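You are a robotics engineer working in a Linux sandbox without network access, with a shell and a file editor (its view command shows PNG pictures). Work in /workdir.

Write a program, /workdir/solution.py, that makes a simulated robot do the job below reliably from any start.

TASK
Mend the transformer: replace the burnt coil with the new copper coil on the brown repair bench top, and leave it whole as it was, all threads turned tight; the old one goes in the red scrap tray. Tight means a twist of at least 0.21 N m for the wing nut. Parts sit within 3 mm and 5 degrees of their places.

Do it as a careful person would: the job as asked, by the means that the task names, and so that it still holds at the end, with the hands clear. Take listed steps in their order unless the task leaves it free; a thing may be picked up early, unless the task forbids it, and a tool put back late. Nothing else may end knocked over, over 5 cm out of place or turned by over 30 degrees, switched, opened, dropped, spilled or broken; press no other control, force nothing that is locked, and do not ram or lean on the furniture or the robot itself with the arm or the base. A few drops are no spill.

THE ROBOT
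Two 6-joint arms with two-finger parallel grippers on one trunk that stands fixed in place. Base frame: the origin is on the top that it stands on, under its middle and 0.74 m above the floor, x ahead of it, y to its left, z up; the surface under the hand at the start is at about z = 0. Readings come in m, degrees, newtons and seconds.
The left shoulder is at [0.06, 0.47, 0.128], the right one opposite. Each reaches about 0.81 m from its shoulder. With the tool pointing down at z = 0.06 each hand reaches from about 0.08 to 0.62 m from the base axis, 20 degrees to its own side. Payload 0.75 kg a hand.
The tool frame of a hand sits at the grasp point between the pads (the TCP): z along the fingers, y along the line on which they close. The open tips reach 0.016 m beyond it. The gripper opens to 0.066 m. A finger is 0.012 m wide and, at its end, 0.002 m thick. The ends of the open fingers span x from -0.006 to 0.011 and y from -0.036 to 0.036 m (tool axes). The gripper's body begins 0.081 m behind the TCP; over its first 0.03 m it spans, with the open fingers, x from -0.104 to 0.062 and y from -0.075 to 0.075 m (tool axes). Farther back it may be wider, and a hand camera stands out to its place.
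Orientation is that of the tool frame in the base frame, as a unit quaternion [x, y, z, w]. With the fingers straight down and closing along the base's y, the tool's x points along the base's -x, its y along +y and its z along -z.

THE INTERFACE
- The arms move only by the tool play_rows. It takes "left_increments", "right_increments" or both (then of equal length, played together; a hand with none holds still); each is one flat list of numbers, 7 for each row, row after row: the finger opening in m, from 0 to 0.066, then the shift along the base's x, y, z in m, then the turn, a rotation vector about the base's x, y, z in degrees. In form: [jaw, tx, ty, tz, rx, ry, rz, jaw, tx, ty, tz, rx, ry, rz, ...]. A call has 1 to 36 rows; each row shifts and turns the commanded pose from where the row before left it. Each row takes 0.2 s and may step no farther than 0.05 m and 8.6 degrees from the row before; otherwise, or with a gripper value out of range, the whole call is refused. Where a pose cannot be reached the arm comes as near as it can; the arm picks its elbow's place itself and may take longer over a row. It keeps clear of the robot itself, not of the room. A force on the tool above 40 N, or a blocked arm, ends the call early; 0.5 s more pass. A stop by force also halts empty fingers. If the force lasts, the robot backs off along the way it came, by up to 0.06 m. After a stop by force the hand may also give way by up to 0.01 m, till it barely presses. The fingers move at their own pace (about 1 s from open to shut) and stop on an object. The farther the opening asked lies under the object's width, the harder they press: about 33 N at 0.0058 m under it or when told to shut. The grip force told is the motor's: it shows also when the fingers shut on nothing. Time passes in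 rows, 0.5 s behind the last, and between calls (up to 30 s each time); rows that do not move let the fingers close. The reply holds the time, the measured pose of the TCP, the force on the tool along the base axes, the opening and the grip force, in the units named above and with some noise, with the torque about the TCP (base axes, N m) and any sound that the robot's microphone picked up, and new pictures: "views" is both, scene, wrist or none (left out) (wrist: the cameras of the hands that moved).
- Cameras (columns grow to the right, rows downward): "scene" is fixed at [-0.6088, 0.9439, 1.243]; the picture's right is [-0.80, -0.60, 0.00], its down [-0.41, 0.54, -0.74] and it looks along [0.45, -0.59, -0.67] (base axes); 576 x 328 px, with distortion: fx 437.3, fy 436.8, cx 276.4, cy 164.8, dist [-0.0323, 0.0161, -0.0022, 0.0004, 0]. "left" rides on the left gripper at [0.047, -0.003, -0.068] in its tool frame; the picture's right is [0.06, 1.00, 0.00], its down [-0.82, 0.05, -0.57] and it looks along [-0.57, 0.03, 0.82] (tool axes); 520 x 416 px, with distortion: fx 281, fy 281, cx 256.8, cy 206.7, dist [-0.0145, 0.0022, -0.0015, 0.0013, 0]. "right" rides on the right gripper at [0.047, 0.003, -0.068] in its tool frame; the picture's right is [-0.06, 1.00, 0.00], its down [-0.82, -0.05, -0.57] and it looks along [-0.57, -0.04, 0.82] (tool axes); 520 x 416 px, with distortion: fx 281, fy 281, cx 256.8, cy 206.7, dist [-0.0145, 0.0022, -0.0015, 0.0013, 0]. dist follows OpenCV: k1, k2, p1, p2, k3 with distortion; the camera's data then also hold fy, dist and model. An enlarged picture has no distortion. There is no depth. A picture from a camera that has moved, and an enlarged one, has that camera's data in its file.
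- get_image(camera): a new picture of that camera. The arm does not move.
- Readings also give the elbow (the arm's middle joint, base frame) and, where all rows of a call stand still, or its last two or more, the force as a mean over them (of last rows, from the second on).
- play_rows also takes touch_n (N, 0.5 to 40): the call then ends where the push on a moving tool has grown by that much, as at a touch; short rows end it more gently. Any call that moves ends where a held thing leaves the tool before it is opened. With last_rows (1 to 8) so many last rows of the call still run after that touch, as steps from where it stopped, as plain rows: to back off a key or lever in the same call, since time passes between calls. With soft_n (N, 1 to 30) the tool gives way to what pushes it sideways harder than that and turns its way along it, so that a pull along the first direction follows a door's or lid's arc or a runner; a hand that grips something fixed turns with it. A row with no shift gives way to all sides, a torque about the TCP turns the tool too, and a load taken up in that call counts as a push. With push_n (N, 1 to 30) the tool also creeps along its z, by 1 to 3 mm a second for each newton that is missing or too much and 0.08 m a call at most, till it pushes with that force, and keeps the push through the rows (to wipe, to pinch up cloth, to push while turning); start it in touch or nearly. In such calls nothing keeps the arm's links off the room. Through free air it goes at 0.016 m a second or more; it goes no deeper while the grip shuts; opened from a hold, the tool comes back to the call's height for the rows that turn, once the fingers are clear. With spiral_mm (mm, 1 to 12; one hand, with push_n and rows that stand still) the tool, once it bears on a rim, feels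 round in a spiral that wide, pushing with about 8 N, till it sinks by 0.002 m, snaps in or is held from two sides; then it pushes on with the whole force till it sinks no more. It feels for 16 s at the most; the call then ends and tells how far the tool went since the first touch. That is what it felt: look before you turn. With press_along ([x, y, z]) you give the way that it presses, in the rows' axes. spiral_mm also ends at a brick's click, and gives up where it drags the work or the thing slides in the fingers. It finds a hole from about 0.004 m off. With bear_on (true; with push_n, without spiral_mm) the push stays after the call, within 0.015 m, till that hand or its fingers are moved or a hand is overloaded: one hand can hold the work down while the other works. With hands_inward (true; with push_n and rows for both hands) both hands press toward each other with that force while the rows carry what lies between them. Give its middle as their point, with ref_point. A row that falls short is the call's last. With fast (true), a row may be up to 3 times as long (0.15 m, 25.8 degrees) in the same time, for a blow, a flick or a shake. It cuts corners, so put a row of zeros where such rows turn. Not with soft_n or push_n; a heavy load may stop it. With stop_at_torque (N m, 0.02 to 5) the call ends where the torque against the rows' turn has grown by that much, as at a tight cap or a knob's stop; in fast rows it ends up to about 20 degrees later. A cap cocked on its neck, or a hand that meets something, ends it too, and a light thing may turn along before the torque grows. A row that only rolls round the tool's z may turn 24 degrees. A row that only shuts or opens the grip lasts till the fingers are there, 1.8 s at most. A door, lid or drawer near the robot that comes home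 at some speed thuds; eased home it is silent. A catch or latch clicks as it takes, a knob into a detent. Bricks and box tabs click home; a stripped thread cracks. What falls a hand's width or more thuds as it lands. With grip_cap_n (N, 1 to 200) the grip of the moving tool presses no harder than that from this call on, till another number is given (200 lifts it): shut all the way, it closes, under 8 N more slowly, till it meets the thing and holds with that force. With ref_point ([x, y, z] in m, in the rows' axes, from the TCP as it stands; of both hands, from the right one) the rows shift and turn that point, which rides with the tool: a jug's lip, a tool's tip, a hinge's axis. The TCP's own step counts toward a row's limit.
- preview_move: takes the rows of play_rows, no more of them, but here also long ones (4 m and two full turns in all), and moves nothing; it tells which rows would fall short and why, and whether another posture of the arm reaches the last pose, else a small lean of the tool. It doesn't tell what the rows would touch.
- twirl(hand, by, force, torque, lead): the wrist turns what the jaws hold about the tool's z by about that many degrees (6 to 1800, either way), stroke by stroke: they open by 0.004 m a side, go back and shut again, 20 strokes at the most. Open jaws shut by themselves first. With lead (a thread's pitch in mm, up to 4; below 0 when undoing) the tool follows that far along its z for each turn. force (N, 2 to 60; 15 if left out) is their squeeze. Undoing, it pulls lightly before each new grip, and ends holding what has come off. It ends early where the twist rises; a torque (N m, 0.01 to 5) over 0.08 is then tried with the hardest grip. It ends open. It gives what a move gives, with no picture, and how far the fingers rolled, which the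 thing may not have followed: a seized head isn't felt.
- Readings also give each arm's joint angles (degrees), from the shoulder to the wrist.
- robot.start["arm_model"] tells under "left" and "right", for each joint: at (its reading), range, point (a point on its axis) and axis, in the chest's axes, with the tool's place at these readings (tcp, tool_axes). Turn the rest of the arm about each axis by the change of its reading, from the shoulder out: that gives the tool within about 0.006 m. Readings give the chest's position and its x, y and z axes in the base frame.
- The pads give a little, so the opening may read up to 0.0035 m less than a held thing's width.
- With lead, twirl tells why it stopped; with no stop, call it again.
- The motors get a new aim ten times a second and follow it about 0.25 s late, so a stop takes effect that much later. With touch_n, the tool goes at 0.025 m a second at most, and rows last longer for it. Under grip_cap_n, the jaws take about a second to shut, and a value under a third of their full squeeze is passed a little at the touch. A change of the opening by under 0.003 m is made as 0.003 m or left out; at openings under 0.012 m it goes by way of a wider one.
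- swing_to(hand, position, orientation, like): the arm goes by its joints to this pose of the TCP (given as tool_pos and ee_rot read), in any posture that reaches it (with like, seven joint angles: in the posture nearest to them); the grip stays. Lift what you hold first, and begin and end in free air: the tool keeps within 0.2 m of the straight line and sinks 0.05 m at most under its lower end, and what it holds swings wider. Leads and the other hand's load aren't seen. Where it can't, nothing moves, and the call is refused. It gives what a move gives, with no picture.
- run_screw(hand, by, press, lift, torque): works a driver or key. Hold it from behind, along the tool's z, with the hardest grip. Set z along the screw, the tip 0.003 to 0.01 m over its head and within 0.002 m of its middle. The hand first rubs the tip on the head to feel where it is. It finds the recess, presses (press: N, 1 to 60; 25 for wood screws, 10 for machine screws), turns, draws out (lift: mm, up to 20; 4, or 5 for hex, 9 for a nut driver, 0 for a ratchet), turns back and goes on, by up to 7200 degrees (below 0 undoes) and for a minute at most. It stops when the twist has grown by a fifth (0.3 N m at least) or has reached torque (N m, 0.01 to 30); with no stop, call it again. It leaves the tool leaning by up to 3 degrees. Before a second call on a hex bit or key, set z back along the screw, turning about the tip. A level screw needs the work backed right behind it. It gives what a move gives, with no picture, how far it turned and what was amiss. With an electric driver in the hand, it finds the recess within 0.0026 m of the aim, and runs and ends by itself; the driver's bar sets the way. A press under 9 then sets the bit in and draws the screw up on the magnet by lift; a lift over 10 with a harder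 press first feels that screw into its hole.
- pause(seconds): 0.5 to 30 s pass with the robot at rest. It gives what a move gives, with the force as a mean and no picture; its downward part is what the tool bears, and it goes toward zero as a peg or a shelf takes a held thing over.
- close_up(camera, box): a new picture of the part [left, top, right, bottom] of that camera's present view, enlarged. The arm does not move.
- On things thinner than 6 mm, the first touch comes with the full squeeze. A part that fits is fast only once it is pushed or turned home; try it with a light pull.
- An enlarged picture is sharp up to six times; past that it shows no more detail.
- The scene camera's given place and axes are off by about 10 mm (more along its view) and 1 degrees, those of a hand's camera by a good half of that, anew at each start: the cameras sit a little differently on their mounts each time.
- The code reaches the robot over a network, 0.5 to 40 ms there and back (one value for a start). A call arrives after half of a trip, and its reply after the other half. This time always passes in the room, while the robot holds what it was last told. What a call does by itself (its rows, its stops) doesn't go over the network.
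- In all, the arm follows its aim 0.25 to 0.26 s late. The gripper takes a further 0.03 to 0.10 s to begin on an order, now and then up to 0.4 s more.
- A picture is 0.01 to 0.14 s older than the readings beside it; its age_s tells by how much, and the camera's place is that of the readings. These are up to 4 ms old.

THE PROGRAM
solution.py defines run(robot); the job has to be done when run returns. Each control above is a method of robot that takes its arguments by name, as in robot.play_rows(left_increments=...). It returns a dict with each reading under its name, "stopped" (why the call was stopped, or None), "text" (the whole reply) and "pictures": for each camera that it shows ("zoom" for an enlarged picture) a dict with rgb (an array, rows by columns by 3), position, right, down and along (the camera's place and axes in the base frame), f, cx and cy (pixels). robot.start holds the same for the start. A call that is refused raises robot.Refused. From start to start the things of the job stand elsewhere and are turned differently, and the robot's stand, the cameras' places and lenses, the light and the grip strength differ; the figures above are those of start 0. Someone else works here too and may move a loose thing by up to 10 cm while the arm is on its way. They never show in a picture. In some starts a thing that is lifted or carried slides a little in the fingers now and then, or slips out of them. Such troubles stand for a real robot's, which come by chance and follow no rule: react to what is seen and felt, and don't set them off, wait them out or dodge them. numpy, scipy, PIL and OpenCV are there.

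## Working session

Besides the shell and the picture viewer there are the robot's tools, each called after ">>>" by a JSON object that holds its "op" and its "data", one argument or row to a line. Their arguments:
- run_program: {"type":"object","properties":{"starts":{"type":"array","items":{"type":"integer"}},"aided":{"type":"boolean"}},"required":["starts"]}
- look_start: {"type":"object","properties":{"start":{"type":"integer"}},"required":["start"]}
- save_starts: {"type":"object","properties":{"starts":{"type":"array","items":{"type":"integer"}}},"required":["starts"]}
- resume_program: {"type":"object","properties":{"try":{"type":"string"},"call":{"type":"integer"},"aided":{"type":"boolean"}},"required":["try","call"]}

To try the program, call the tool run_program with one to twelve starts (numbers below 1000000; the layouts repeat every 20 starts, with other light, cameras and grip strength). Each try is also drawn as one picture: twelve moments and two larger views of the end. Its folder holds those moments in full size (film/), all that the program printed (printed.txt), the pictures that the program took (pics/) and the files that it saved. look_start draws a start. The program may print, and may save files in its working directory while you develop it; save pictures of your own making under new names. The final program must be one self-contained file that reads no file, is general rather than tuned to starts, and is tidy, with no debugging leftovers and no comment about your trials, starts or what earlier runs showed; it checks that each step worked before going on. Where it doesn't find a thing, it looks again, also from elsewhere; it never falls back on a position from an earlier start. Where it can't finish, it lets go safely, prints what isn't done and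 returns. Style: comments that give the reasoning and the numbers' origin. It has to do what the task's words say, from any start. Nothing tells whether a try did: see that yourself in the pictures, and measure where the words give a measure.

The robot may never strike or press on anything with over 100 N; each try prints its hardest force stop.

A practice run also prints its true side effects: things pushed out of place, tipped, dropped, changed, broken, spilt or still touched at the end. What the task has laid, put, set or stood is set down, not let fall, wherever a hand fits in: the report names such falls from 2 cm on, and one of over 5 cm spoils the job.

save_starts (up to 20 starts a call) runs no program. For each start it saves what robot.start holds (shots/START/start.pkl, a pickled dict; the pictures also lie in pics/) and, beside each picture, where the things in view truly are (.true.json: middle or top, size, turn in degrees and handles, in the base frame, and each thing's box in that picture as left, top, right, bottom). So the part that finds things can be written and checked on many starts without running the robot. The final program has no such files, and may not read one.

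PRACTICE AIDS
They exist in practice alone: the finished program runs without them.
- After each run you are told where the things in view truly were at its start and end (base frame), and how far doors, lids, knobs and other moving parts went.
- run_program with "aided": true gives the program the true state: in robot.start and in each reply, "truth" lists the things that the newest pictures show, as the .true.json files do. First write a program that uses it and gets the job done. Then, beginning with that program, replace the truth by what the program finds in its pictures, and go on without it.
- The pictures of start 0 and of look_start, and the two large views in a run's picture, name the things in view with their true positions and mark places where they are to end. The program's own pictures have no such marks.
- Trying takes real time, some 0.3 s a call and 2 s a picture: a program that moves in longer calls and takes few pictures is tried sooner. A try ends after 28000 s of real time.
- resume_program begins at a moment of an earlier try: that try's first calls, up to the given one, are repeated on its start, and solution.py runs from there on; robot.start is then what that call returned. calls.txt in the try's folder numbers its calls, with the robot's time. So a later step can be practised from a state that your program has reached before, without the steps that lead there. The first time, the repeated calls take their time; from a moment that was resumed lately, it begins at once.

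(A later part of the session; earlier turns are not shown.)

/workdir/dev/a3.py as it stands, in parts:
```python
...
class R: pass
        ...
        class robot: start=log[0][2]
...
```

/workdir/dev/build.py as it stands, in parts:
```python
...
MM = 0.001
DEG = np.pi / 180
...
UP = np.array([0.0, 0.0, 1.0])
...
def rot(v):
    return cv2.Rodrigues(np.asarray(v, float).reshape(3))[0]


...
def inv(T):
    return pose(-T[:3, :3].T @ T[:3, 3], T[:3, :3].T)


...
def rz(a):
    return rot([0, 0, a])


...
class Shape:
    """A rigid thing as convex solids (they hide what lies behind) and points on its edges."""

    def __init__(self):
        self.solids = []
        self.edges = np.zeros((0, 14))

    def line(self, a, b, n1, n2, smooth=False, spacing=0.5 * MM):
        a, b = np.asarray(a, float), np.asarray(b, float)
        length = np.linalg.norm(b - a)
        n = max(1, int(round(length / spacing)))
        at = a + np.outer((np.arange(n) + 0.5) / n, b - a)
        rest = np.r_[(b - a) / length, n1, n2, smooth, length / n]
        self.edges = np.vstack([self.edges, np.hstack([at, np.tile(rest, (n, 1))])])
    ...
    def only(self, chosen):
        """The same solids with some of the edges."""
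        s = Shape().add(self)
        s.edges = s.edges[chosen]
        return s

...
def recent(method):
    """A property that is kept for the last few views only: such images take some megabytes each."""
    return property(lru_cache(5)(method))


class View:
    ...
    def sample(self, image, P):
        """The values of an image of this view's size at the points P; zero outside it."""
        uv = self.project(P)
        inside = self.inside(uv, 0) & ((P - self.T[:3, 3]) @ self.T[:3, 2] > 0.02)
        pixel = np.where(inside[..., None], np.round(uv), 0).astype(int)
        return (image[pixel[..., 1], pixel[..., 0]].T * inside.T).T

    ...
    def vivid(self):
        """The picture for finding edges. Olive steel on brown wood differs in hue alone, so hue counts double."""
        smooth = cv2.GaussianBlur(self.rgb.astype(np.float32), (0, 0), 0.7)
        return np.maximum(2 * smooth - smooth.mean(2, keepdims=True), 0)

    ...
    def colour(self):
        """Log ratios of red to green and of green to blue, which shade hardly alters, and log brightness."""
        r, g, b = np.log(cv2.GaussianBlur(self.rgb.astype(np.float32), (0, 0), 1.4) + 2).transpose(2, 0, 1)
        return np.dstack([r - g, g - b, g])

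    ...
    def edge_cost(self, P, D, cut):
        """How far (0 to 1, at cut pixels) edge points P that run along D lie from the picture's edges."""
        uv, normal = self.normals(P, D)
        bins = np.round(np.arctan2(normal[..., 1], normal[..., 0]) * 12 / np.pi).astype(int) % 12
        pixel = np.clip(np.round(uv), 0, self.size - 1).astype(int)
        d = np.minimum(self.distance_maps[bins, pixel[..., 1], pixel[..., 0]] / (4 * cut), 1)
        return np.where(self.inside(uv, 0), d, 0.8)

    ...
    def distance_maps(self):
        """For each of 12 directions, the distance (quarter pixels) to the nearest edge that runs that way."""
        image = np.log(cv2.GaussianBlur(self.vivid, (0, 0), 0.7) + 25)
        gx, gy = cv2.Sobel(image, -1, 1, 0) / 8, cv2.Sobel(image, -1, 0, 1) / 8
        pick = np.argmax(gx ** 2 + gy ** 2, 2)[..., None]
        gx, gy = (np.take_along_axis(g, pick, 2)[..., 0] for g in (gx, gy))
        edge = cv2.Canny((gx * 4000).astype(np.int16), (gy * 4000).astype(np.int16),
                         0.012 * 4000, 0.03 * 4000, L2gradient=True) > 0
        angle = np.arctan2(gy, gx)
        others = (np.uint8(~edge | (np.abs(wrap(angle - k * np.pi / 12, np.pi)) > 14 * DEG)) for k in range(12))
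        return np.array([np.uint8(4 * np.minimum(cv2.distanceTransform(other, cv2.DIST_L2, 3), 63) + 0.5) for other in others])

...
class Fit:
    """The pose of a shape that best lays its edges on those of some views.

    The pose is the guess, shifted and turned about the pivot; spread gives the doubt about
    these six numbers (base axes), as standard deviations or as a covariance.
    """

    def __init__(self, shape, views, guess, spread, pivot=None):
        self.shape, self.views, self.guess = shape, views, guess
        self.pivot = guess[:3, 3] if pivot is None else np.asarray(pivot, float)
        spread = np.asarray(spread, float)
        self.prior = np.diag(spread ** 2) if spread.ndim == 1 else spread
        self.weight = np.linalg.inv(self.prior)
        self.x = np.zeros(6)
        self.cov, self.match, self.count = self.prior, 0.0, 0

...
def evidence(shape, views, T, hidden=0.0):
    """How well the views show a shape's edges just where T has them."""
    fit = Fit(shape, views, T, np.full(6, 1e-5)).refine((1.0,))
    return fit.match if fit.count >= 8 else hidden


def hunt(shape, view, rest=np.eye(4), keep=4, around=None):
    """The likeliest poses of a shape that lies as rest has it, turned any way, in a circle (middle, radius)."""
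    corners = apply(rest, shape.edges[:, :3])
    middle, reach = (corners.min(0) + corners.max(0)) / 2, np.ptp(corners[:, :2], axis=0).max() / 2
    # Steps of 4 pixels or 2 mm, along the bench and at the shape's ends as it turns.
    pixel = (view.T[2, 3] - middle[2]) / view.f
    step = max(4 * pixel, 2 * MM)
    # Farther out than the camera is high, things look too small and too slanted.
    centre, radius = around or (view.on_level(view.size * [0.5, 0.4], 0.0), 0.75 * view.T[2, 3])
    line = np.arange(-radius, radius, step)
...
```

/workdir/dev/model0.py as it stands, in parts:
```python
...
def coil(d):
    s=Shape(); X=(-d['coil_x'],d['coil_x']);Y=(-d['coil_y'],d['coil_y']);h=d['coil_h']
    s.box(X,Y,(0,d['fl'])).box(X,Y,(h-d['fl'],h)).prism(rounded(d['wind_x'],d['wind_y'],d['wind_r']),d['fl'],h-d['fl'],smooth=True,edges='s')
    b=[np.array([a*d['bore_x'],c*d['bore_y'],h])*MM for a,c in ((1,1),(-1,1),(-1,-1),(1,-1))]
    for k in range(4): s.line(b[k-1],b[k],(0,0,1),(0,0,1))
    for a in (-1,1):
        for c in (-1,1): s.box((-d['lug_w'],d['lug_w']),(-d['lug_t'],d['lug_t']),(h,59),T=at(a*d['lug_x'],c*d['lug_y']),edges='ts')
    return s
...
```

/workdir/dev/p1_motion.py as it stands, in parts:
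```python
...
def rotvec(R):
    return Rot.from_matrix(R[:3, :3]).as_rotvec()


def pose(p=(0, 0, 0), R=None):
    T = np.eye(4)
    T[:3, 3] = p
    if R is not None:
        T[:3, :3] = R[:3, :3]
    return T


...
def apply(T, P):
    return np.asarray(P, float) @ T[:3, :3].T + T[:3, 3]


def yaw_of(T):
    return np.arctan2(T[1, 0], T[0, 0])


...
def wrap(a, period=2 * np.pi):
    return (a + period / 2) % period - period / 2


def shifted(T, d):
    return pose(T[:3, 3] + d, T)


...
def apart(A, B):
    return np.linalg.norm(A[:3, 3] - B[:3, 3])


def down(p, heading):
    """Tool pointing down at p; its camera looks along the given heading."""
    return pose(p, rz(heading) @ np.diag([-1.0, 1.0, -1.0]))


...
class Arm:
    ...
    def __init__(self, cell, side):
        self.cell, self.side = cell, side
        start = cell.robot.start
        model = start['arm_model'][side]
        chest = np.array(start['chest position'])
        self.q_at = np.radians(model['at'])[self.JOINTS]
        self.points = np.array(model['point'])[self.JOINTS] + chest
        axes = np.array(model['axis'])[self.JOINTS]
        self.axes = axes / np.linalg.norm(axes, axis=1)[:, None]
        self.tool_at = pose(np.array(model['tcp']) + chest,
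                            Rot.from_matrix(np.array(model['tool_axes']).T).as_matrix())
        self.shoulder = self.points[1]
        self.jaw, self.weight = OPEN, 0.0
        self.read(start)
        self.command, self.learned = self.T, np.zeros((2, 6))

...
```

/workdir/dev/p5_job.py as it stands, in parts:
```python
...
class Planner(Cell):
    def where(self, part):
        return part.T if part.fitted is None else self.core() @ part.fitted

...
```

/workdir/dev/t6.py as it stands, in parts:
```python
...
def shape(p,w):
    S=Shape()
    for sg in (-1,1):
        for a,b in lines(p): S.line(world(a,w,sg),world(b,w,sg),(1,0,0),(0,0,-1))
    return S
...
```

```bash
cd /workdir; cat > dev/p2_vision.py <<'EOF'


# ---------------------------------------------------------------- shapes

class Shape:
    """A rigid thing as convex solids (they hide what lies behind) and points on its edges.

    A solid is a list of planes (normal, offset). A row of edges holds a point, the edge's direction,
    the normals of its two faces, whether it is smooth (seen only as a silhouette) and its length.
    """

    def __init__(self):
        self.solids = []
        self.edges = np.zeros((0, 14))

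    @property
    def points(self):
        return self.edges[:, :3]

    def line(self, a, b, n1, n2, smooth=False):
        a, b = np.asarray(a, float), np.asarray(b, float)
        length = np.linalg.norm(b - a)
        n = max(1, int(round(length / (0.5 * MM))))
        points = a + np.outer((np.arange(n) + 0.5) / n, b - a)
        rest = np.r_[(b - a) / length, n1, n2, smooth, length / n]
        self.edges = np.vstack([self.edges, np.hstack([points, np.tile(rest, (n, 1))])])
        return self

    def prism(self, outline, z0, z1, T=np.eye(4), smooth=False, edges='tbs', taper=1.0):
        """A convex outline (counter-clockwise, mm) drawn out from z0 to z1, with its top, bottom or side edges."""
        low = np.c_[outline, np.full(len(outline), z0)] * MM
        high = np.c_[np.asarray(outline) * taper, np.full(len(outline), z1)] * MM
        sides = np.cross(np.roll(low, -1, 0) - low, high - low)
        sides /= np.linalg.norm(sides, axis=1)[:, None]
        part = Shape()
        for k in range(len(low)):
            after = (k + 1) % len(low)
            if 't' in edges:
                part.line(high[k], high[after], UP, sides[k])
            if 'b' in edges:
                part.line(low[k], low[after], -UP, sides[k])
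            if 's' in edges:
                part.line(low[k], high[k], sides[k - 1], sides[k], smooth)
        normals = np.vstack([sides, UP, -UP])
        part.solids.append(np.c_[normals, np.sum(normals * np.vstack([low, high[0], low[0]]), 1)])
        return self.add(part, T)

    def box(self, x, y, z, **options):
        return self.prism([(x[0], y[0]), (x[1], y[0]), (x[1], y[1]), (x[0], y[1])], *z, **options)

    def round(self, radius, z0, z1, **options):
        a = np.arange(24) * np.pi / 12
        return self.prism(radius * np.c_[np.cos(a), np.sin(a)], z0, z1, smooth=True, **options)

    def hull(self, points):
        planes = np.unique(ConvexHull(points).equations.round(7), axis=0)
        self.solids.append(planes * [1, 1, 1, -1])
        return self

    def add(self, other, T=np.eye(4), edges=True):
        R = T[:3, :3]
        for planes in other.solids:
            normals = planes[:, :3] @ R.T
            self.solids.append(np.c_[normals, planes[:, 3] + normals @ T[:3, 3]])
        if edges:
            e = other.edges
            self.edges = np.vstack([self.edges, np.hstack(
                [apply(T, e[:, :3]), e[:, 3:6] @ R.T, e[:, 6:9] @ R.T, e[:, 9:12] @ R.T, e[:, 12:]])])
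        return self

    def only(self, chosen):
        """The same solids with some of the edges."""
        s = Shape().add(self)
        s.edges = s.edges[chosen]
        return s

    def bottom(self, T):
        """The height of the shape's lowest point at T."""
        return apply(T, self.points)[:, 2].min()

    def hides(self, eye, P, grow=-0.15 * MM):
        """Which of the points P lie behind one of the solids. These shrink a little, to spare their own edges."""
        hidden = np.zeros(len(P), bool)
        for planes in self.solids:
            beyond = planes[:, :3] @ eye - planes[:, 3] - grow
            rate = (P - eye) @ planes[:, :3].T
            t = -beyond / np.where(np.abs(rate) < 1e-12, 1e-12, rate)
            enter = np.where(rate < 0, t, 0).max(1)
            leave = np.where(rate >= 0, t, 1).min(1)
            hidden |= np.maximum(enter, 0) < np.minimum(leave, 1)
        return hidden


# ---------------------------------------------------------------- pictures

def recent(method):
    """A property that is kept for the last few views only: such images take some megabytes each."""
    return property(lru_cache(5)(method))


class View:
    """A picture without distortion, the pose T of its camera, and a cover of things known to hide parts of it."""

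    def __init__(self, picture):
        self.f, self.c = picture['f'], np.array([picture['cx'], picture['cy']])
        rgb = np.ascontiguousarray(picture['rgb'], np.uint8)
        if picture.get('dist') is not None:
            K = np.array([[self.f, 0, self.c[0]], [0, picture.get('fy', self.f), self.c[1]], [0, 0, 1]])
            square = np.array([[self.f, 0, self.c[0]], [0, self.f, self.c[1]], [0, 0, 1]])
            maps = cv2.initUndistortRectifyMap(K, np.array(picture['dist'], float), None, square,
                                               rgb.shape[1::-1], cv2.CV_32FC1)
            rgb = cv2.remap(rgb, *maps, cv2.INTER_CUBIC, borderMode=cv2.BORDER_REPLICATE)
        self.rgb = rgb
        self.size = np.array(rgb.shape[1::-1])
        axes = np.array([picture['right'], picture['down'], picture['along']], float).T
        self.T = pose(picture['position'], Rot.from_matrix(axes).as_matrix())
        self.cover = Shape()
        # The redness of brown wood, and its doubt until the camera's colour cast is known.
        self.brown = 0.21, 0.1

    def project(self, P):
        C = (np.asarray(P, float) - self.T[:3, 3]) @ self.T[:3, :3]
        return self.f * C[..., :2] / np.maximum(C[..., 2:], 1e-3) + self.c

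    def inside(self, uv, margin=3):
        return np.all((uv > margin) & (uv < self.size - 1 - margin), -1)

    def on_bench(self, uv):
        """Where the rays through these pixels meet the level of the bench."""
        uv = np.asarray(uv, float)
        rays = np.concatenate([(uv - self.c) / self.f, np.ones(uv.shape[:-1] + (1,))], -1) @ self.T[:3, :3].T
        return self.T[:3, 3] - rays * (self.T[2, 3] / np.minimum(rays[..., 2:], -1e-3))

    def sample(self, image, P):
        """The values of an image of this view's size at the points P; zero outside it."""
        uv = self.project(P)
        inside = self.inside(uv, 0) & ((P - self.T[:3, 3]) @ self.T[:3, 2] > 0.02)
        pixel = np.where(inside[..., None], np.round(uv), 0).astype(int)
        return (image[pixel[..., 1], pixel[..., 0]].T * inside.T).T

    def shows(self, P):
        """Which of the points P are in the picture and not behind the cover."""
        return self.sample(self.regions[0], P)

    @recent
    def vivid(self):
        """The picture for finding edges. Olive steel on brown wood differs in hue alone, so hue counts double."""
        smooth = cv2.GaussianBlur(self.rgb.astype(np.float32), (0, 0), 0.7)
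        return np.maximum(2 * smooth - smooth.mean(2, keepdims=True), 0)

    @recent
    def colour(self):
        """Log ratios of red to green and of green to blue, which shade hardly alters, and log brightness."""
        r, g, b = np.log(cv2.GaussianBlur(self.rgb.astype(np.float32), (0, 0), 1.4) + 2).transpose(2, 0, 1)
        return np.dstack([r - g, g - b, g])

    @cached_property
    def regions(self):
        """Masks of the pixels that the cover leaves free, and of those that look at the top round the robot."""
        coarse = self.size // 4
        P = self.on_bench(np.stack(np.meshgrid(*[4 * np.arange(n) + 1.5 for n in coarse]), -1).reshape(-1, 2))
        free = ~self.cover.hides(self.T[:3, 3], P, grow=2 * MM)
        top = free & (np.abs(P[:, 0] - 0.1) < 0.27) & (np.abs(P[:, 1]) < 0.5)
        masks = [np.uint8(mask.reshape(coarse[::-1])) for mask in (free, top)]
        return [cv2.resize(mask, tuple(self.size), interpolation=cv2.INTER_NEAREST) > 0 for mask in masks]

    @cached_property
    def wood(self):
        """The colour of the bench in this picture; a plain brown if too little of it shows."""
        redness, doubt = self.brown
        samples = self.colour[self.regions[1] & (np.abs(self.colour[..., 0] - redness) < doubt)]
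        return np.median(samples, 0) if len(samples) > 2000 else np.array([redness, 0.27, 4.9])

    @cached_property
    def bare(self):
        """The pixels that show bare bench: large patches of its hue, in light or in shade."""
        free, top = self.regions
        off = self.colour - self.wood
        like = (np.abs(off[..., 0]) < 0.05) & (np.abs(off[..., 1]) < 0.12) & (np.abs(off[..., 2] + 0.1) < 0.5)
        labels = ndimage.label(ndimage.binary_opening(free & (cv2.medianBlur(np.uint8(like), 5) > 0), iterations=2))[0]
        return (labels > 0) & (np.bincount(labels[top], minlength=labels.max() + 1)[labels] > 1000)

    def tint(self, P):
        """How much redder, yellower and brighter than the bench the points P are, whatever the light."""
        return np.median(self.sample(self.colour - self.wood, P), 0)

    def cluttered(self, P):
        """Which of the points P show something else than the bench or the cover, and which show the bench."""
        return self.sample(self.regions[0] & ~self.bare, P), self.sample(self.bare, P)

    @recent
    def distance_maps(self):
        """For each of 12 directions, the distance (quarter pixels) to the nearest edge that runs that way."""
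        image = np.log(cv2.GaussianBlur(self.vivid, (0, 0), 0.7) + 25)
        gx, gy = cv2.Sobel(image, -1, 1, 0) / 8, cv2.Sobel(image, -1, 0, 1) / 8
        pick = np.argmax(gx ** 2 + gy ** 2, 2)[..., None]
        gx, gy = (np.take_along_axis(g, pick, 2)[..., 0] for g in (gx, gy))
        # An edge takes a change of 3 % a pixel somewhere and 1.2 % all along, which is above the grain.
        edge = cv2.Canny((gx * 4000).astype(np.int16), (gy * 4000).astype(np.int16),
                         0.012 * 4000, 0.03 * 4000, L2gradient=True) > 0
        angle = np.arctan2(gy, gx)
        others = (np.uint8(~edge | (np.abs(wrap(angle - k * np.pi / 12, np.pi)) > 14 * DEG)) for k in range(12))
        return np.array([np.uint8(4 * np.minimum(cv2.distanceTransform(other, cv2.DIST_L2, 3), 63) + 0.5)
                         for other in others])

    def edge_cost(self, P, D, cut):
        """How far (0 to 1, at cut pixels) edge points P that run along D lie from the picture's edges."""
        uv, normal = self.normals(P, D)
        bins = np.round(np.arctan2(normal[..., 1], normal[..., 0]) * 12 / np.pi).astype(int) % 12
        pixel = np.clip(np.round(uv), 0, self.size - 1).astype(int)
        d = np.minimum(self.distance_maps[bins, pixel[..., 1], pixel[..., 0]] / (4 * cut), 1)
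        return np.where(self.inside(uv, 0), d, 0.8)

    def outline(self, shape, T, most=500, whole=False):
        """Evenly spread points, and their directions, on those edges of the shape at T that this view shows."""
        e = shape.edges
        eye = apply(inv(T), self.T[:3, 3])
        ray = eye - e[:, :3]
        face1, face2 = np.sum(ray * e[:, 6:9], 1) > 0, np.sum(ray * e[:, 9:12], 1) > 0
        e = e[np.where(e[:, 12] > 0, face1 != face2, face1 | face2)]
        P = apply(T, e[:, :3])
        uv = self.project(P)
        wanted = (whole | self.inside(uv)) & ((P - self.T[:3, 3]) @ self.T[:3, 2] > 0.02)
        pixels = np.linalg.norm(self.project(P + e[:, 3:6] @ T[:3, :3].T * e[:, 13:]) - uv, axis=1) * wanted
        step = max(2.5, pixels.sum() / (2 * most))
        e = e[np.diff(np.floor(np.r_[0, np.cumsum(pixels)] / step)) > 0]
        e = e[~shape.hides(eye, e[:, :3])]
        if not whole:
            e = e[~self.cover.hides(self.T[:3, 3], apply(T, e[:, :3]), grow=0.3 * MM)]
        return e[:, :3], e[:, 3:6]

    def normals(self, P, D):
        """The pixels of edge points P that run along D, and the directions across the edges there."""
        uv = self.project(P)
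        along = self.project(P + 0.1 * MM * D) - uv
        along /= np.linalg.norm(along, axis=-1, keepdims=True) + 1e-12
        return uv, np.stack([-along[..., 1], along[..., 0]], -1)

    def steps_across(self, uv, normal, reach):
        """The four strongest colour steps across each edge point: offsets (pixels) and merits (0.5 at 5 % a pixel)."""
        s = np.arange(-reach - 2, reach + 3, dtype=np.float32)
        along = np.c_[normal[:, 1], -normal[:, 0]]
        profile = 0
        for t in (-1.5, 0, 1.5):
            line = ((uv + t * along)[:, None] + s[None, :, None] * normal[:, None]).astype(np.float32)
            profile = profile + cv2.remap(self.vivid, line[..., 0], line[..., 1], cv2.INTER_LINEAR,
                                          borderMode=cv2.BORDER_REPLICATE) / 3
        slope = np.linalg.norm(profile[:, 2:] - profile[:, :-2], axis=2) / 2
        left, mid, right = slope[:, :-2], slope[:, 1:-1], slope[:, 2:]
        contrast = mid / (profile[:, 2:-2].mean(2) + 40)
        merit = np.where((mid > left) & (mid >= right), contrast ** 2 / (contrast ** 2 + 0.05 ** 2), 0)
        # A parabola through three slopes places a step between the pixels.
        offset = s[2:-2] + 0.5 * (left - right) / np.minimum(left - 2 * mid + right, -1e-6)
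        top = np.argsort(-merit, 1)[:, :4]
        merit = np.take_along_axis(merit, top, 1)
        return np.where(merit > 0, np.take_along_axis(offset, top, 1), 0), merit


class Fit:
    """The pose of a shape that best lays its edges on those of some views.

    The pose is the guess, shifted and turned about the pivot by six numbers x (base axes); spread
    gives the doubt about them, as standard deviations or as a covariance. The match is the share of
    the shape's outline that has a clear edge under it. Some edges are always too faint, and clutter
    gives a third or so by chance, so the limits that are set on it lie round one half.
    """

    def __init__(self, shape, views, guess, spread, pivot=None):
        self.shape, self.views, self.guess = shape, views, guess
        self.pivot = guess[:3, 3] if pivot is None else np.asarray(pivot, float)
        spread = np.asarray(spread, float)
        self.prior = np.diag(spread ** 2) if spread.ndim == 1 else spread
        self.weight = np.linalg.inv(self.prior)
        self.x = np.zeros(6)
        self.cov, self.match, self.count = self.prior, 0.0, 0

    @property
    def T(self):
        R = rot(self.x[3:])
        return pose(self.pivot + self.x[:3] - R @ self.pivot, R) @ self.guess

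    def search(self, number=1500, best=3):
        """Draw a swarm of poses from the doubt, breed it toward the pictures' edges and refine the best few."""
        rng = np.random.default_rng(0)
        root = np.linalg.cholesky(self.prior)
        sets = []
        for view in self.views:
            P, D = view.outline(self.shape, self.guess, most=220 // len(self.views))
            if len(P) > 5:
                sets.append((view, apply(self.guess, P) - self.pivot, D @ self.guess[:3, :3].T))
        if not sets:
            return self

        def turns(X):
            return Rot.from_rotvec(X[:, 3:]).as_matrix().transpose(0, 2, 1)

        def cost(X, cut):
            R = turns(X)
            total = [view.edge_cost(P @ R + (self.pivot + X[:, None, :3]), D @ R, cut) for view, P, D in sets]
            return np.hstack(total).mean(1) + 0.002 * np.sum(X @ self.weight * X, 1)

        X = np.vstack([np.zeros(6), rng.normal(size=(number, 6)) @ root.T])
        # Edges attract from as far as the swarm's members lie apart in the picture; that narrows to 3 pixels.
        view, P, _ = sets[0]
        scatter = view.project(P.mean(0) @ turns(X) + self.pivot + X[:, :3]) - view.project(P.mean(0) + self.pivot)
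        cut = max(0.35 * np.median(np.linalg.norm(scatter, axis=1)), 5.0)
        for _ in range(7):
            parents = X[np.argsort(cost(X, cut))[:30]]
            mix = parents[rng.integers(30, size=(3, number // 3))]
            X = np.vstack([parents, mix[0] + 0.5 * (mix[1] - mix[2]) * rng.uniform(0.2, 1.2, (number // 3, 1))
                           + 0.04 * rng.normal(size=(number // 3, 6)) @ root.T])
            cut = max(0.7 * cut, 3.0)
        results = []
        for x in X[np.argsort(cost(X, 3.0))[:best * 8:8]]:
            self.x = x
            self.refine()
            results.append((self.match - 0.002 * self.x @ self.weight @ self.x, len(results),
                            self.x, self.cov, self.match, self.count))
        self.x, self.cov, self.match, self.count = max(results)[2:]
        return self

    def refine(self, widths=(3.0, 1.5, 0.9)):
        """Gauss-Newton on the edge offsets; each point leans to the steps within some widths (pixels) of it."""
        for width in widths:
            rows, offsets, merits = [], [], []
            T = self.T
            for view in self.views:
                P, D = view.outline(self.shape, T)
                if len(P) == 0:
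                    continue
                P = apply(T, P)
                uv, normal = view.normals(P, D @ T[:3, :3].T)
                offset, merit = view.steps_across(uv, normal, int(3 * width + 1))
                depth = (P - view.T[:3, 3]) @ view.T[:3, 2]
                g = np.c_[normal * view.f, -np.sum(normal * (uv - view.c), 1)] / depth[:, None] @ view.T[:3, :3].T
                rows.append(np.c_[g, np.cross(P - self.pivot - self.x[:3], g)])
                offsets.append(offset)
                merits.append(merit)
            if not rows:
                self.match, self.count = 0.0, 0
                return self
            A, offset, merit = np.vstack(rows), np.vstack(offsets), np.vstack(merits)
            # Neighbouring points err alike, so all together count as some 60 at the most.
            worth = min(0.3, 60 / len(A)) / max(0.6, 0.6 * width) ** 2
            dx = np.zeros(6)
            for _ in range(8):
                like = merit * np.exp(-0.5 * ((offset - (A @ dx)[:, None]) / width) ** 2)
                share = like / (like.sum(1, keepdims=True) + 0.15)
                H = worth * (A.T * share.sum(1)) @ A + self.weight
                dx = np.linalg.solve(H, worth * A.T @ np.sum(share * offset, 1) - self.weight @ self.x)
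            self.x = np.r_[self.x[:3] + dx[:3], rotvec(rot(dx[3:]) @ rot(self.x[3:]))]
            self.cov, self.count = np.linalg.inv(H), len(A)
            self.match = float(np.mean(np.max(
                merit * np.exp(-0.5 * ((offset - (A @ dx)[:, None]) / 1.2) ** 2), 1)))
        return self


def spread_along(T, spread):
    """The covariance in base axes of a doubt that is given along and about the axes of T."""
    axes = np.kron(np.eye(2), T[:3, :3])
    return axes * spread ** 2 @ axes.T


def evidence(shape, views, T, hidden=0.0):
    """How well the views show a shape's edges just where T has them."""
    fit = Fit(shape, views, T, np.full(6, 1e-5)).refine((1.0,))
    return fit.match if fit.count >= 8 else hidden


def hunt(shape, view, rest=np.eye(4), most=4, around=None):
    """The likeliest poses of a shape that lies as rest has it, turned any way, in a circle (middle, radius)."""
    corners = apply(rest, shape.points)
    middle, reach = (corners.min(0) + corners.max(0)) / 2, np.ptp(corners[:, :2], axis=0).max() / 2
    # Steps of 4 pixels or 2 mm, along the bench and at the shape's ends as it turns.
    pixel = (view.T[2, 3] - middle[2]) / view.f
    step = max(4 * pixel, 2 * MM)
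    # Farther out than the camera is high, things look too small and too slanted.
    centre, radius = around or (view.on_bench(view.size * [0.5, 0.4]), 0.75 * view.T[2, 3])
    line = np.arange(-radius, radius, step)
    spots = np.stack(np.meshgrid(line, line, 0.0), -1).reshape(-1, 3)
    spots = spots[np.hypot(*spots.T[:2]) < radius] + [*centre[:2], 0]
    spots = spots[view.cluttered(spots + [0, 0, middle[2]])[0]]
    # Within one patch the camera sees much the same edges of it.
    patch = np.unique(np.round(spots / (20 * step)), axis=0, return_inverse=True)[1].ravel()
    found = []
    for yaw in np.linspace(0, np.pi, 2 + int(np.pi * reach / step / 1.5), endpoint=False):
        turned = pose(R=rz(yaw)) @ pose([-middle[0], -middle[1], 0]) @ rest
        for k in np.unique(patch):
            here = spots[patch == k]
            P, D = view.outline(shape, shifted(turned, here.mean(0)), most=50, whole=True)
            if len(P) > 12:
                P, D = apply(turned, P) + here[:, None], D @ turned[:3, :3].T
                cost = view.edge_cost(P, D, 1.25 * step / pixel).mean(1)
                found.append((cost.min(), shifted(turned, here[cost.argmin()])))
    best, inner = [], apply(inv(rest), middle)
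    for _, T in sorted(found, key=lambda pair: pair[0]):
        if len(best) < most and all(np.linalg.norm(apply(T, inner) - apply(S, inner)) > reach / 2
                                    or abs(wrap(yaw_of(T @ inv(S)), np.pi)) > 25 * DEG for S in best):
            best.append(T)
    return best
EOF
cat > dev/p3_parts.py <<'EOF'


# ---------------------------------------------------------------- the parts
#
# Sizes are in mm, as measured on the parts and on the gripper. Each part's frame is in the middle
# of its underside. The transformer's x runs from stud to stud.

def at(x, y=0.0, z=0.0, turn=0.0):
    return pose(np.array([x, y, z]) * MM, rz(turn))


HALF_TURN = at(0, turn=np.pi)
CORNERS = (1, 1), (-1, 1), (-1, -1), (1, -1)
# The middle of the fingertips' ends, along the tool's z and x.
TIPS, PAD = 16 * MM, 3.8 * MM
# The core's three legs and two studs. Each stud is threaded above a sleeve that guides the bar.
LEGS_X, LEG_TOP = (-55, 0, 55), 80
STUD_X, SLEEVE_TOP, STUD_TOP = 86, 92, 114
# The heights at which the parts sit, and at which a nut that is dropped on its stud meets the thread.
COIL_Z, BAR_Z, CHANNEL_Z, NUT_Z, THREAD_TOP = 26, 80, 88, 99, 105
# The studs are M6.
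PITCH = 1 * MM


def rounded(x, y, radius):
    """The outline of a rectangle with these half sides and round corners."""
    return [(a * (x - radius) + radius * np.cos(t), b * (y - radius) + radius * np.sin(t))
            for k, (a, b) in enumerate(CORNERS) for t in (k + np.arange(5) / 4) * np.pi / 2]


def coil_shape():
    """Two flanges with the winding between them, the bore, and four pins on top."""
    s = Shape().box((-23, 23), (-26, 26), (0, 2.5)).box((-23, 23), (-26, 26), (49.5, 52))
    s.prism(rounded(21.8, 24.8, 7.5), 2.5, 49.5, smooth=True, edges='s')
    for z, normal in ((0, -UP), (52, UP)):
        bore = [np.array([a * 11.5, b * 14.5, z]) * MM for a, b in CORNERS]
        for k in range(4):
            s.line(bore[k - 1], bore[k], normal, normal)
    for a, b in CORNERS:
        s.box((-2.5, 2.5), (-0.5, 0.5), (52, 59), T=at(13 * a, 23 * b), edges='ts')
    return s


def nut_shape():
    """The hub, and two wings along y."""
    s = Shape().round(6.58, 0, 7.1)
    wing = [(5.06, 1.21), (11.13, 3.54), (16.5, 8.6), (16.6, 14.17), (14.17, 17.2), (10.12, 16.19), (5.57, 7.59)]
    for turn in (-np.pi / 2, np.pi / 2):
        s.prism(wing, -1.5, 1.5, T=pose(R=rz(turn) @ rot([np.pi / 2, 0, 0])))
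    return s


def channel_shape():
    """A web, with two flanges that reach down beside the bar."""
    s = Shape().box((-100, 100), (-17.5, 17.5), (8, 11), edges='ts')
    for y in ((15, 17.5), (-17.5, -15)):
        s.box((-100, 100), y, (0, 8), edges='bs')
    return s


def stud_shape():
    s = Shape().round(5, 4.5, SLEEVE_TOP).round(3, SLEEVE_TOP, STUD_TOP - 1.5, edges='s')
    return s.round(3, STUD_TOP - 1.5, STUD_TOP, taper=2 / 3, edges='ts')


def core_shape():
    """What stays in place: the base plate, the lower yoke between its clamps, and the studs."""
    s = Shape().box((-100, 100), (-42, 42), (0, 4.5)).box((-77, 77), (-14.5, 14.5), (4.5, COIL_Z), edges='')
    for y in ((14.5, 24.5), (-24.5, -14.5)):
        s.box((-80, 80), y, (4.5, COIL_Z))
    for end in (-1, 1):
        s.add(stud_shape(), at(end * STUD_X))
    return s


def finger_shape(width):
    """The two fingers at this opening, in the tool's frame, with the three edges of each that its camera sees well."""
    s = Shape()
    near, far, outer = (8.82, -0.1, 16), (-1.14, -0.16, 16), (8.82, 1.46, 16)
    for side in (-1, 1):
        def place(points):
            return (np.array(points, float) * MM + [0, width / 2, 0]) * [1, side, 1]
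        for a, b in ((near, far), (outer, (14.32, 14.01, -12)), (far, (-19.97, 5.15, -35))):
            s.line(*place([a, b]), (1, 0, 0), (0, 0, -1))
        s.hull(place([near, far, outer, (-1.14, 1.46, 16)]
                     + [(x, y, -45) for x in (-23.7, 20.8) for y in (6.2, 28.8)]))
        s.hull(place([(x, y, z) for x in (-20, 22) for y in (8, 70) for z in (-50, -24)]))
    return s


def grid(step, *ranges):
    """Points at most a step apart all over a box, which may be flat."""
    lines = [np.linspace(low, high, 1 + int(np.ceil((high - low) / step))) for low, high in ranges]
    return np.stack(np.meshgrid(*lines), -1).reshape(-1, 3)


@lru_cache(16)
def hand_points(width, step=24):
    """Points on the outside of a hand, in its tool frame: fingers, rail, camera, bracket and wrist."""
    half = width / 2 / MM
    fingers = [(x, side * (half + y), 16 - 61 * s) for s in np.linspace(0, 1, 2 + 60 // step)
               for x in (-1 - 23 * s, 9 + 12 * s) for y in (6 * s, 1 + 28 * s) for side in (-1, 1)]
    # What can meet small things is the underside; for tall ones the corners above it will do.
    below = [((-32, 32), (-75, 75), (-50, -50)), ((32, 62), (-18, 18), (-58, -58)),
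             ((62, 62), (-18, 18), (-100, -58)), ((-104, -32), (-24, 24), (-81, -81))]
    above = [((-32, 32), (-75, 75), (-130, -90)), ((-104, -104), (-24, 24), (-130, -130)),
             ((-35, 35), (-35, 35), (-200, -200))]
    return np.vstack([fingers] + [grid(step, *box) for box in below] + [grid(75, *box) for box in above]) * MM


COIL, NUT, CHANNEL, CORE = coil_shape(), nut_shape(), channel_shape(), core_shape()
BAR = Shape().box((-80, 80), (-14, 14), (0, 16))
LEG = Shape().box((-11, 11), (-14, 14), (COIL_Z, LEG_TOP), edges='ts')
TRAY = Shape().prism(rounded(75, 60, 9), 0, 30, smooth=True).prism(rounded(72, 57, 6), 4, 30, edges='t')
STUD_END = Shape().round(2, -0.1, 0, edges='t')
PINS = COIL.only(COIL.points[:, 2] > 53 * MM)
END_FOR_END = pose(UP * 52 * MM, rot([np.pi, 0, 0]))
# Where a coil's upper flange shows its colour, clear of the bore and the pins.
FLANGE = np.array([(x, y, 52) for x in (-18, -6, 0, 6, 18) for y in (-22, 0, 22) if (abs(x) > 12) == (y == 0)]) * MM


class Part:
    """A loose thing of the job. It is fitted (a pose in the transformer's frame), or lies at T, or is in_hand.

    The seat is its place in the transformer. The rest is given in mm: its size, the opening with
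    which a hand comes to it, how far up it the fingertips hold it, and the height at which it meets
    the guide that leads it to its seat. Its weight (N) makes the arm sag.
    """

    def __init__(self, name, shape, seat, size, opening=0, tips=0, entry=0, weight=0.0):
        self.name, self.shape, self.seat, self.weight = name, shape, seat, weight
        self.size = np.array(size) * MM
        self.opening, self.tips, self.entry = opening * MM, tips * MM, entry * MM
        self.long = shape in (BAR, CHANNEL)
        # The least match at which it counts as seen; a nut is small and shiny.
        self.least = 0.35 if shape is NUT else 0.45
        self.fitted, self.T, self.in_hand = seat, None, None
        self.moved = False
        # The grips that have failed on it, and how often in a row it had to be laid down for a better one.
        self.missed, self.detours = [], 0

    @property
    def centre(self):
        return UP * self.size[2] / 2

    @property
    def corners(self):
        return np.array([(x, y, z) for x, y in CORNERS for z in (0, 2)]) * self.size / 2

    def footprint(self, margin=0.0):
        """Points some 2 cm apart all over the part's underside, widened by the margin."""
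        return grid(0.02, *[(-half, half) for half in self.size[:2] / 2 + margin], (0, 0))

    def fit(self, views, guess, spread, pivot=None, **swarm):
        """Lay the part on the views. A long one's sides match anywhere along it, so an end has to match too."""
        fit = Fit(self.shape, views, guess, spread, pivot).search(**swarm)
        if self.long and fit.match >= self.least:
            ends = self.shape.only(np.abs(self.shape.edges[:, 3]) < 0.5)
            slid = max((fit.T @ at(x) for x in range(-90, 91)), key=lambda T: evidence(ends, views[:1], T))
            if apart(slid, fit.T) > 3 * MM:
                other = Fit(self.shape, views, slid, spread, pivot).search(**swarm)
                fit = max(fit, other, key=lambda f: 3 * f.match + evidence(ends, views, f.T))
            fit.match *= evidence(ends, views, fit.T) > 0.25
        return fit

    def grip(self, lean=0.0):
        """The tool's pose in the part's frame. A nut is held on the wrist's axis, so that the wrist can spin it."""
        aside = 0 if self.shape is NUT else PAD
        return down([0, 0, self.tips], 0) @ pose(R=rot([0, -lean, 0])) @ pose([-aside, 0, -TIPS])

    def working_grips(self):
        """The grips with which the part can be fitted, and what each costs. Leaning extends the reach for a coil."""
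        for lean in np.arange(-20, 21, 5) * DEG if self.shape is COIL else [0.0]:
            for turn in (np.eye(4), HALF_TURN):
                yield turn @ self.grip(lean), (lean / (12 * DEG)) ** 2

    def makeshift_grips(self):
        """Grips from all round, good enough to bring the part to a better place or nearer to upright."""
        # The fingertips go some mm beyond the part's waist, closing along these lines and leaning up to so far.
        waist, beyond, turns, most = {COIL: (26, 3, [0, 90], 180), NUT: (11.3, 4, [-20, -10, 0, 10, 20], 180),
                                      BAR: (8, 3, [0], 30), CHANNEL: (6.5, 3, [0], 30)}[self.shape]
        for turn in np.radians(turns + [turn + 180 for turn in turns]):
            for lean in np.arange(-most, most + 1, 5) * DEG:
                grip = down(UP * waist * MM, turn) @ pose(R=rot([0, lean, 0])) @ pose([-PAD, 0, beyond * MM - TIPS])
                yield grip, (np.sin(2 * turn) / 0.7) ** 2

    def lying(self, turn):
        """The part turned by this rotation vector, its middle over the origin and its lowest point at zero."""
        R = rot(turn)
        return pose([*-(R @ self.centre)[:2], -self.shape.bottom(pose(R=R))], R)

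    def rests(self):
        """The ways in which the part can lie on a level top, upright first."""
        turns = {COIL: [(0, 90), (0, -90), (90, 0), (-90, 0), (180, 0)], NUT: [(0, 90), (0, -90), (180, 0)],
                 BAR: [(90, 0)], CHANNEL: [(180, 0)], TRAY: []}[self.shape]
        return [self.lying(np.radians([*turn, 0])) for turn in [(0, 0)] + turns]

    def landing(self, grip):
        """The most upright way to set the part down from this grip: its pose as it touches, and once it rests.

        The hand can lean 42 degrees before its camera meets the bench, and 22 more are made
        up by the part, which falls back on its base from well beyond that.
        """
        axis = grip[:3, 1] * [1, 1, 0] / np.hypot(*grip[:2, 1])
        lean = np.arctan2(np.cross(UP, grip[:3, 2]) @ axis, -grip[2, 2])
        rest = np.sign(lean) * np.ceil((abs(lean) - 64 * DEG) / (np.pi / 2)) * np.pi / 2
        return self.lying(axis * np.clip(rest, lean - 42 * DEG, lean + 42 * DEG)), self.lying(axis * rest)
EOF
cat > dev/p3z_bench.py <<'EOF'


# ---------------------------------------------------------------- room on the bench

class Bench:
    """What stands on the bench: columns of 1 cm cubes that no picture has shown to be empty."""

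    # The map covers the arms' reach, up to 0.28 m high.
    STEP, CORNER = 0.01, np.array([-0.35, -0.55, 0.0])
    cubes = CORNER + STEP * np.stack(np.indices((90, 110, 28)), -1)

    def __init__(self):
        self.votes = np.zeros(self.cubes.shape[:3], np.int16)
        self.room = None

    def carve(self, view):
        """A cube is empty if the bench shows through it; 3 pixels allow for the camera's error."""
        self.votes += view.sample(cv2.erode(np.uint8(view.bare), np.ones((7, 7))), self.cubes)
        self.room = None

    def forget(self, T, size):
        """Take a thing off the map whose shape and place are known better."""
        near = np.all(np.abs(apply(inv(T), self.cubes[:, :, 0])[..., :2]) < size[:2] / 2 + 0.02, -1)
        self.votes[near], self.room = 9, None

    def block(self, P, height):
        """Put something on the map that has turned up at the points P."""
        for i, j, _ in np.round((P - self.CORNER) / self.STEP).astype(int):
            self.votes[i:i + 1, j:j + 1, :int(height / self.STEP)] = 0
        self.room = None

    def clearance(self, P):
        """How far the points P are from what is on the map; below zero inside it."""
        if self.room is None:
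            solid = np.cumprod(self.votes == 0, 2) > 0
            # Shaded floor can pass for bench in one picture, so it takes two to vouch for a place.
            solid[..., 0] |= self.votes[..., 0] < 2
            solid = np.pad(solid, ((0, 0), (0, 0), (0, 25)))
            # The robot's mast leans back from the origin over bench that looks bare.
            x, y, _ = self.cubes[:, :, 0].transpose(2, 0, 1)
            solid[(np.abs(x + 0.07) < 0.075) & (np.abs(y) < 0.025)] = True
            # Beyond the map may stand a wall.
            solid[[0, -1]] = True
            outer, inner = ndimage.distance_transform_edt(~solid), ndimage.distance_transform_edt(solid)
            self.room = (outer - 0.5 * inner) * self.STEP
        return ndimage.map_coordinates(self.room, ((P - self.CORNER) / self.STEP).T, order=1, mode='nearest').T
EOF
```

```text
(no output)
```

```bash
cd /workdir; wc -l dev/p[1-5]*.py; ls -la dev/p[1-5]*.py; tail -5 dev/p3z_bench.py; head -12 dev/p4_cell.py
```

```text
   351 dev/p1_motion.py
   400 dev/p2_vision.py
   207 dev/p3_parts.py
    46 dev/p3z_bench.py
   356 dev/p4_cell.py
   891 dev/p5_job.py
  2251 total
-rw-r--r-- 1 agent agent 14349 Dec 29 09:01 dev/p1_motion.py
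-rw-r--r-- 1 agent agent 20700 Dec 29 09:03 dev/p2_vision.py
-rw-r--r-- 1 agent agent 10537 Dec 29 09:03 dev/p3_parts.py
-rw-r--r-- 1 agent agent  2268 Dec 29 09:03 dev/p3z_bench.py
-rw-r--r-- 1 agent agent 17519 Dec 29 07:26 dev/p4_cell.py
-rw-r--r-- 1 agent agent 47469 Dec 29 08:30 dev/p5_job.py
            # Beyond the map may stand a wall.
            solid[[0, -1]] = True
            outer, inner = ndimage.distance_transform_edt(~solid), ndimage.distance_transform_edt(solid)
            self.room = (outer - 0.5 * inner) * self.STEP
        return ndimage.map_coordinates(self.room, ((P - self.CORNER) / self.STEP).T, order=1, mode='nearest').T


# ---------------------------------------------------------------- calibration

class Hand(Arm):
    """An arm whose true pose is kept known through its camera."""

    SPREAD = np.r_[np.array([1.0, 0.8, 0.8, 2.5, 1.5, 2.5]) * DEG, [5 * MM] * 3, [0.6 * DEG] * 3,
                   np.array([0.5, 0.5, 0.8]) * MM, [0.2 * DEG] * 3]

    REACH = 0.592
```

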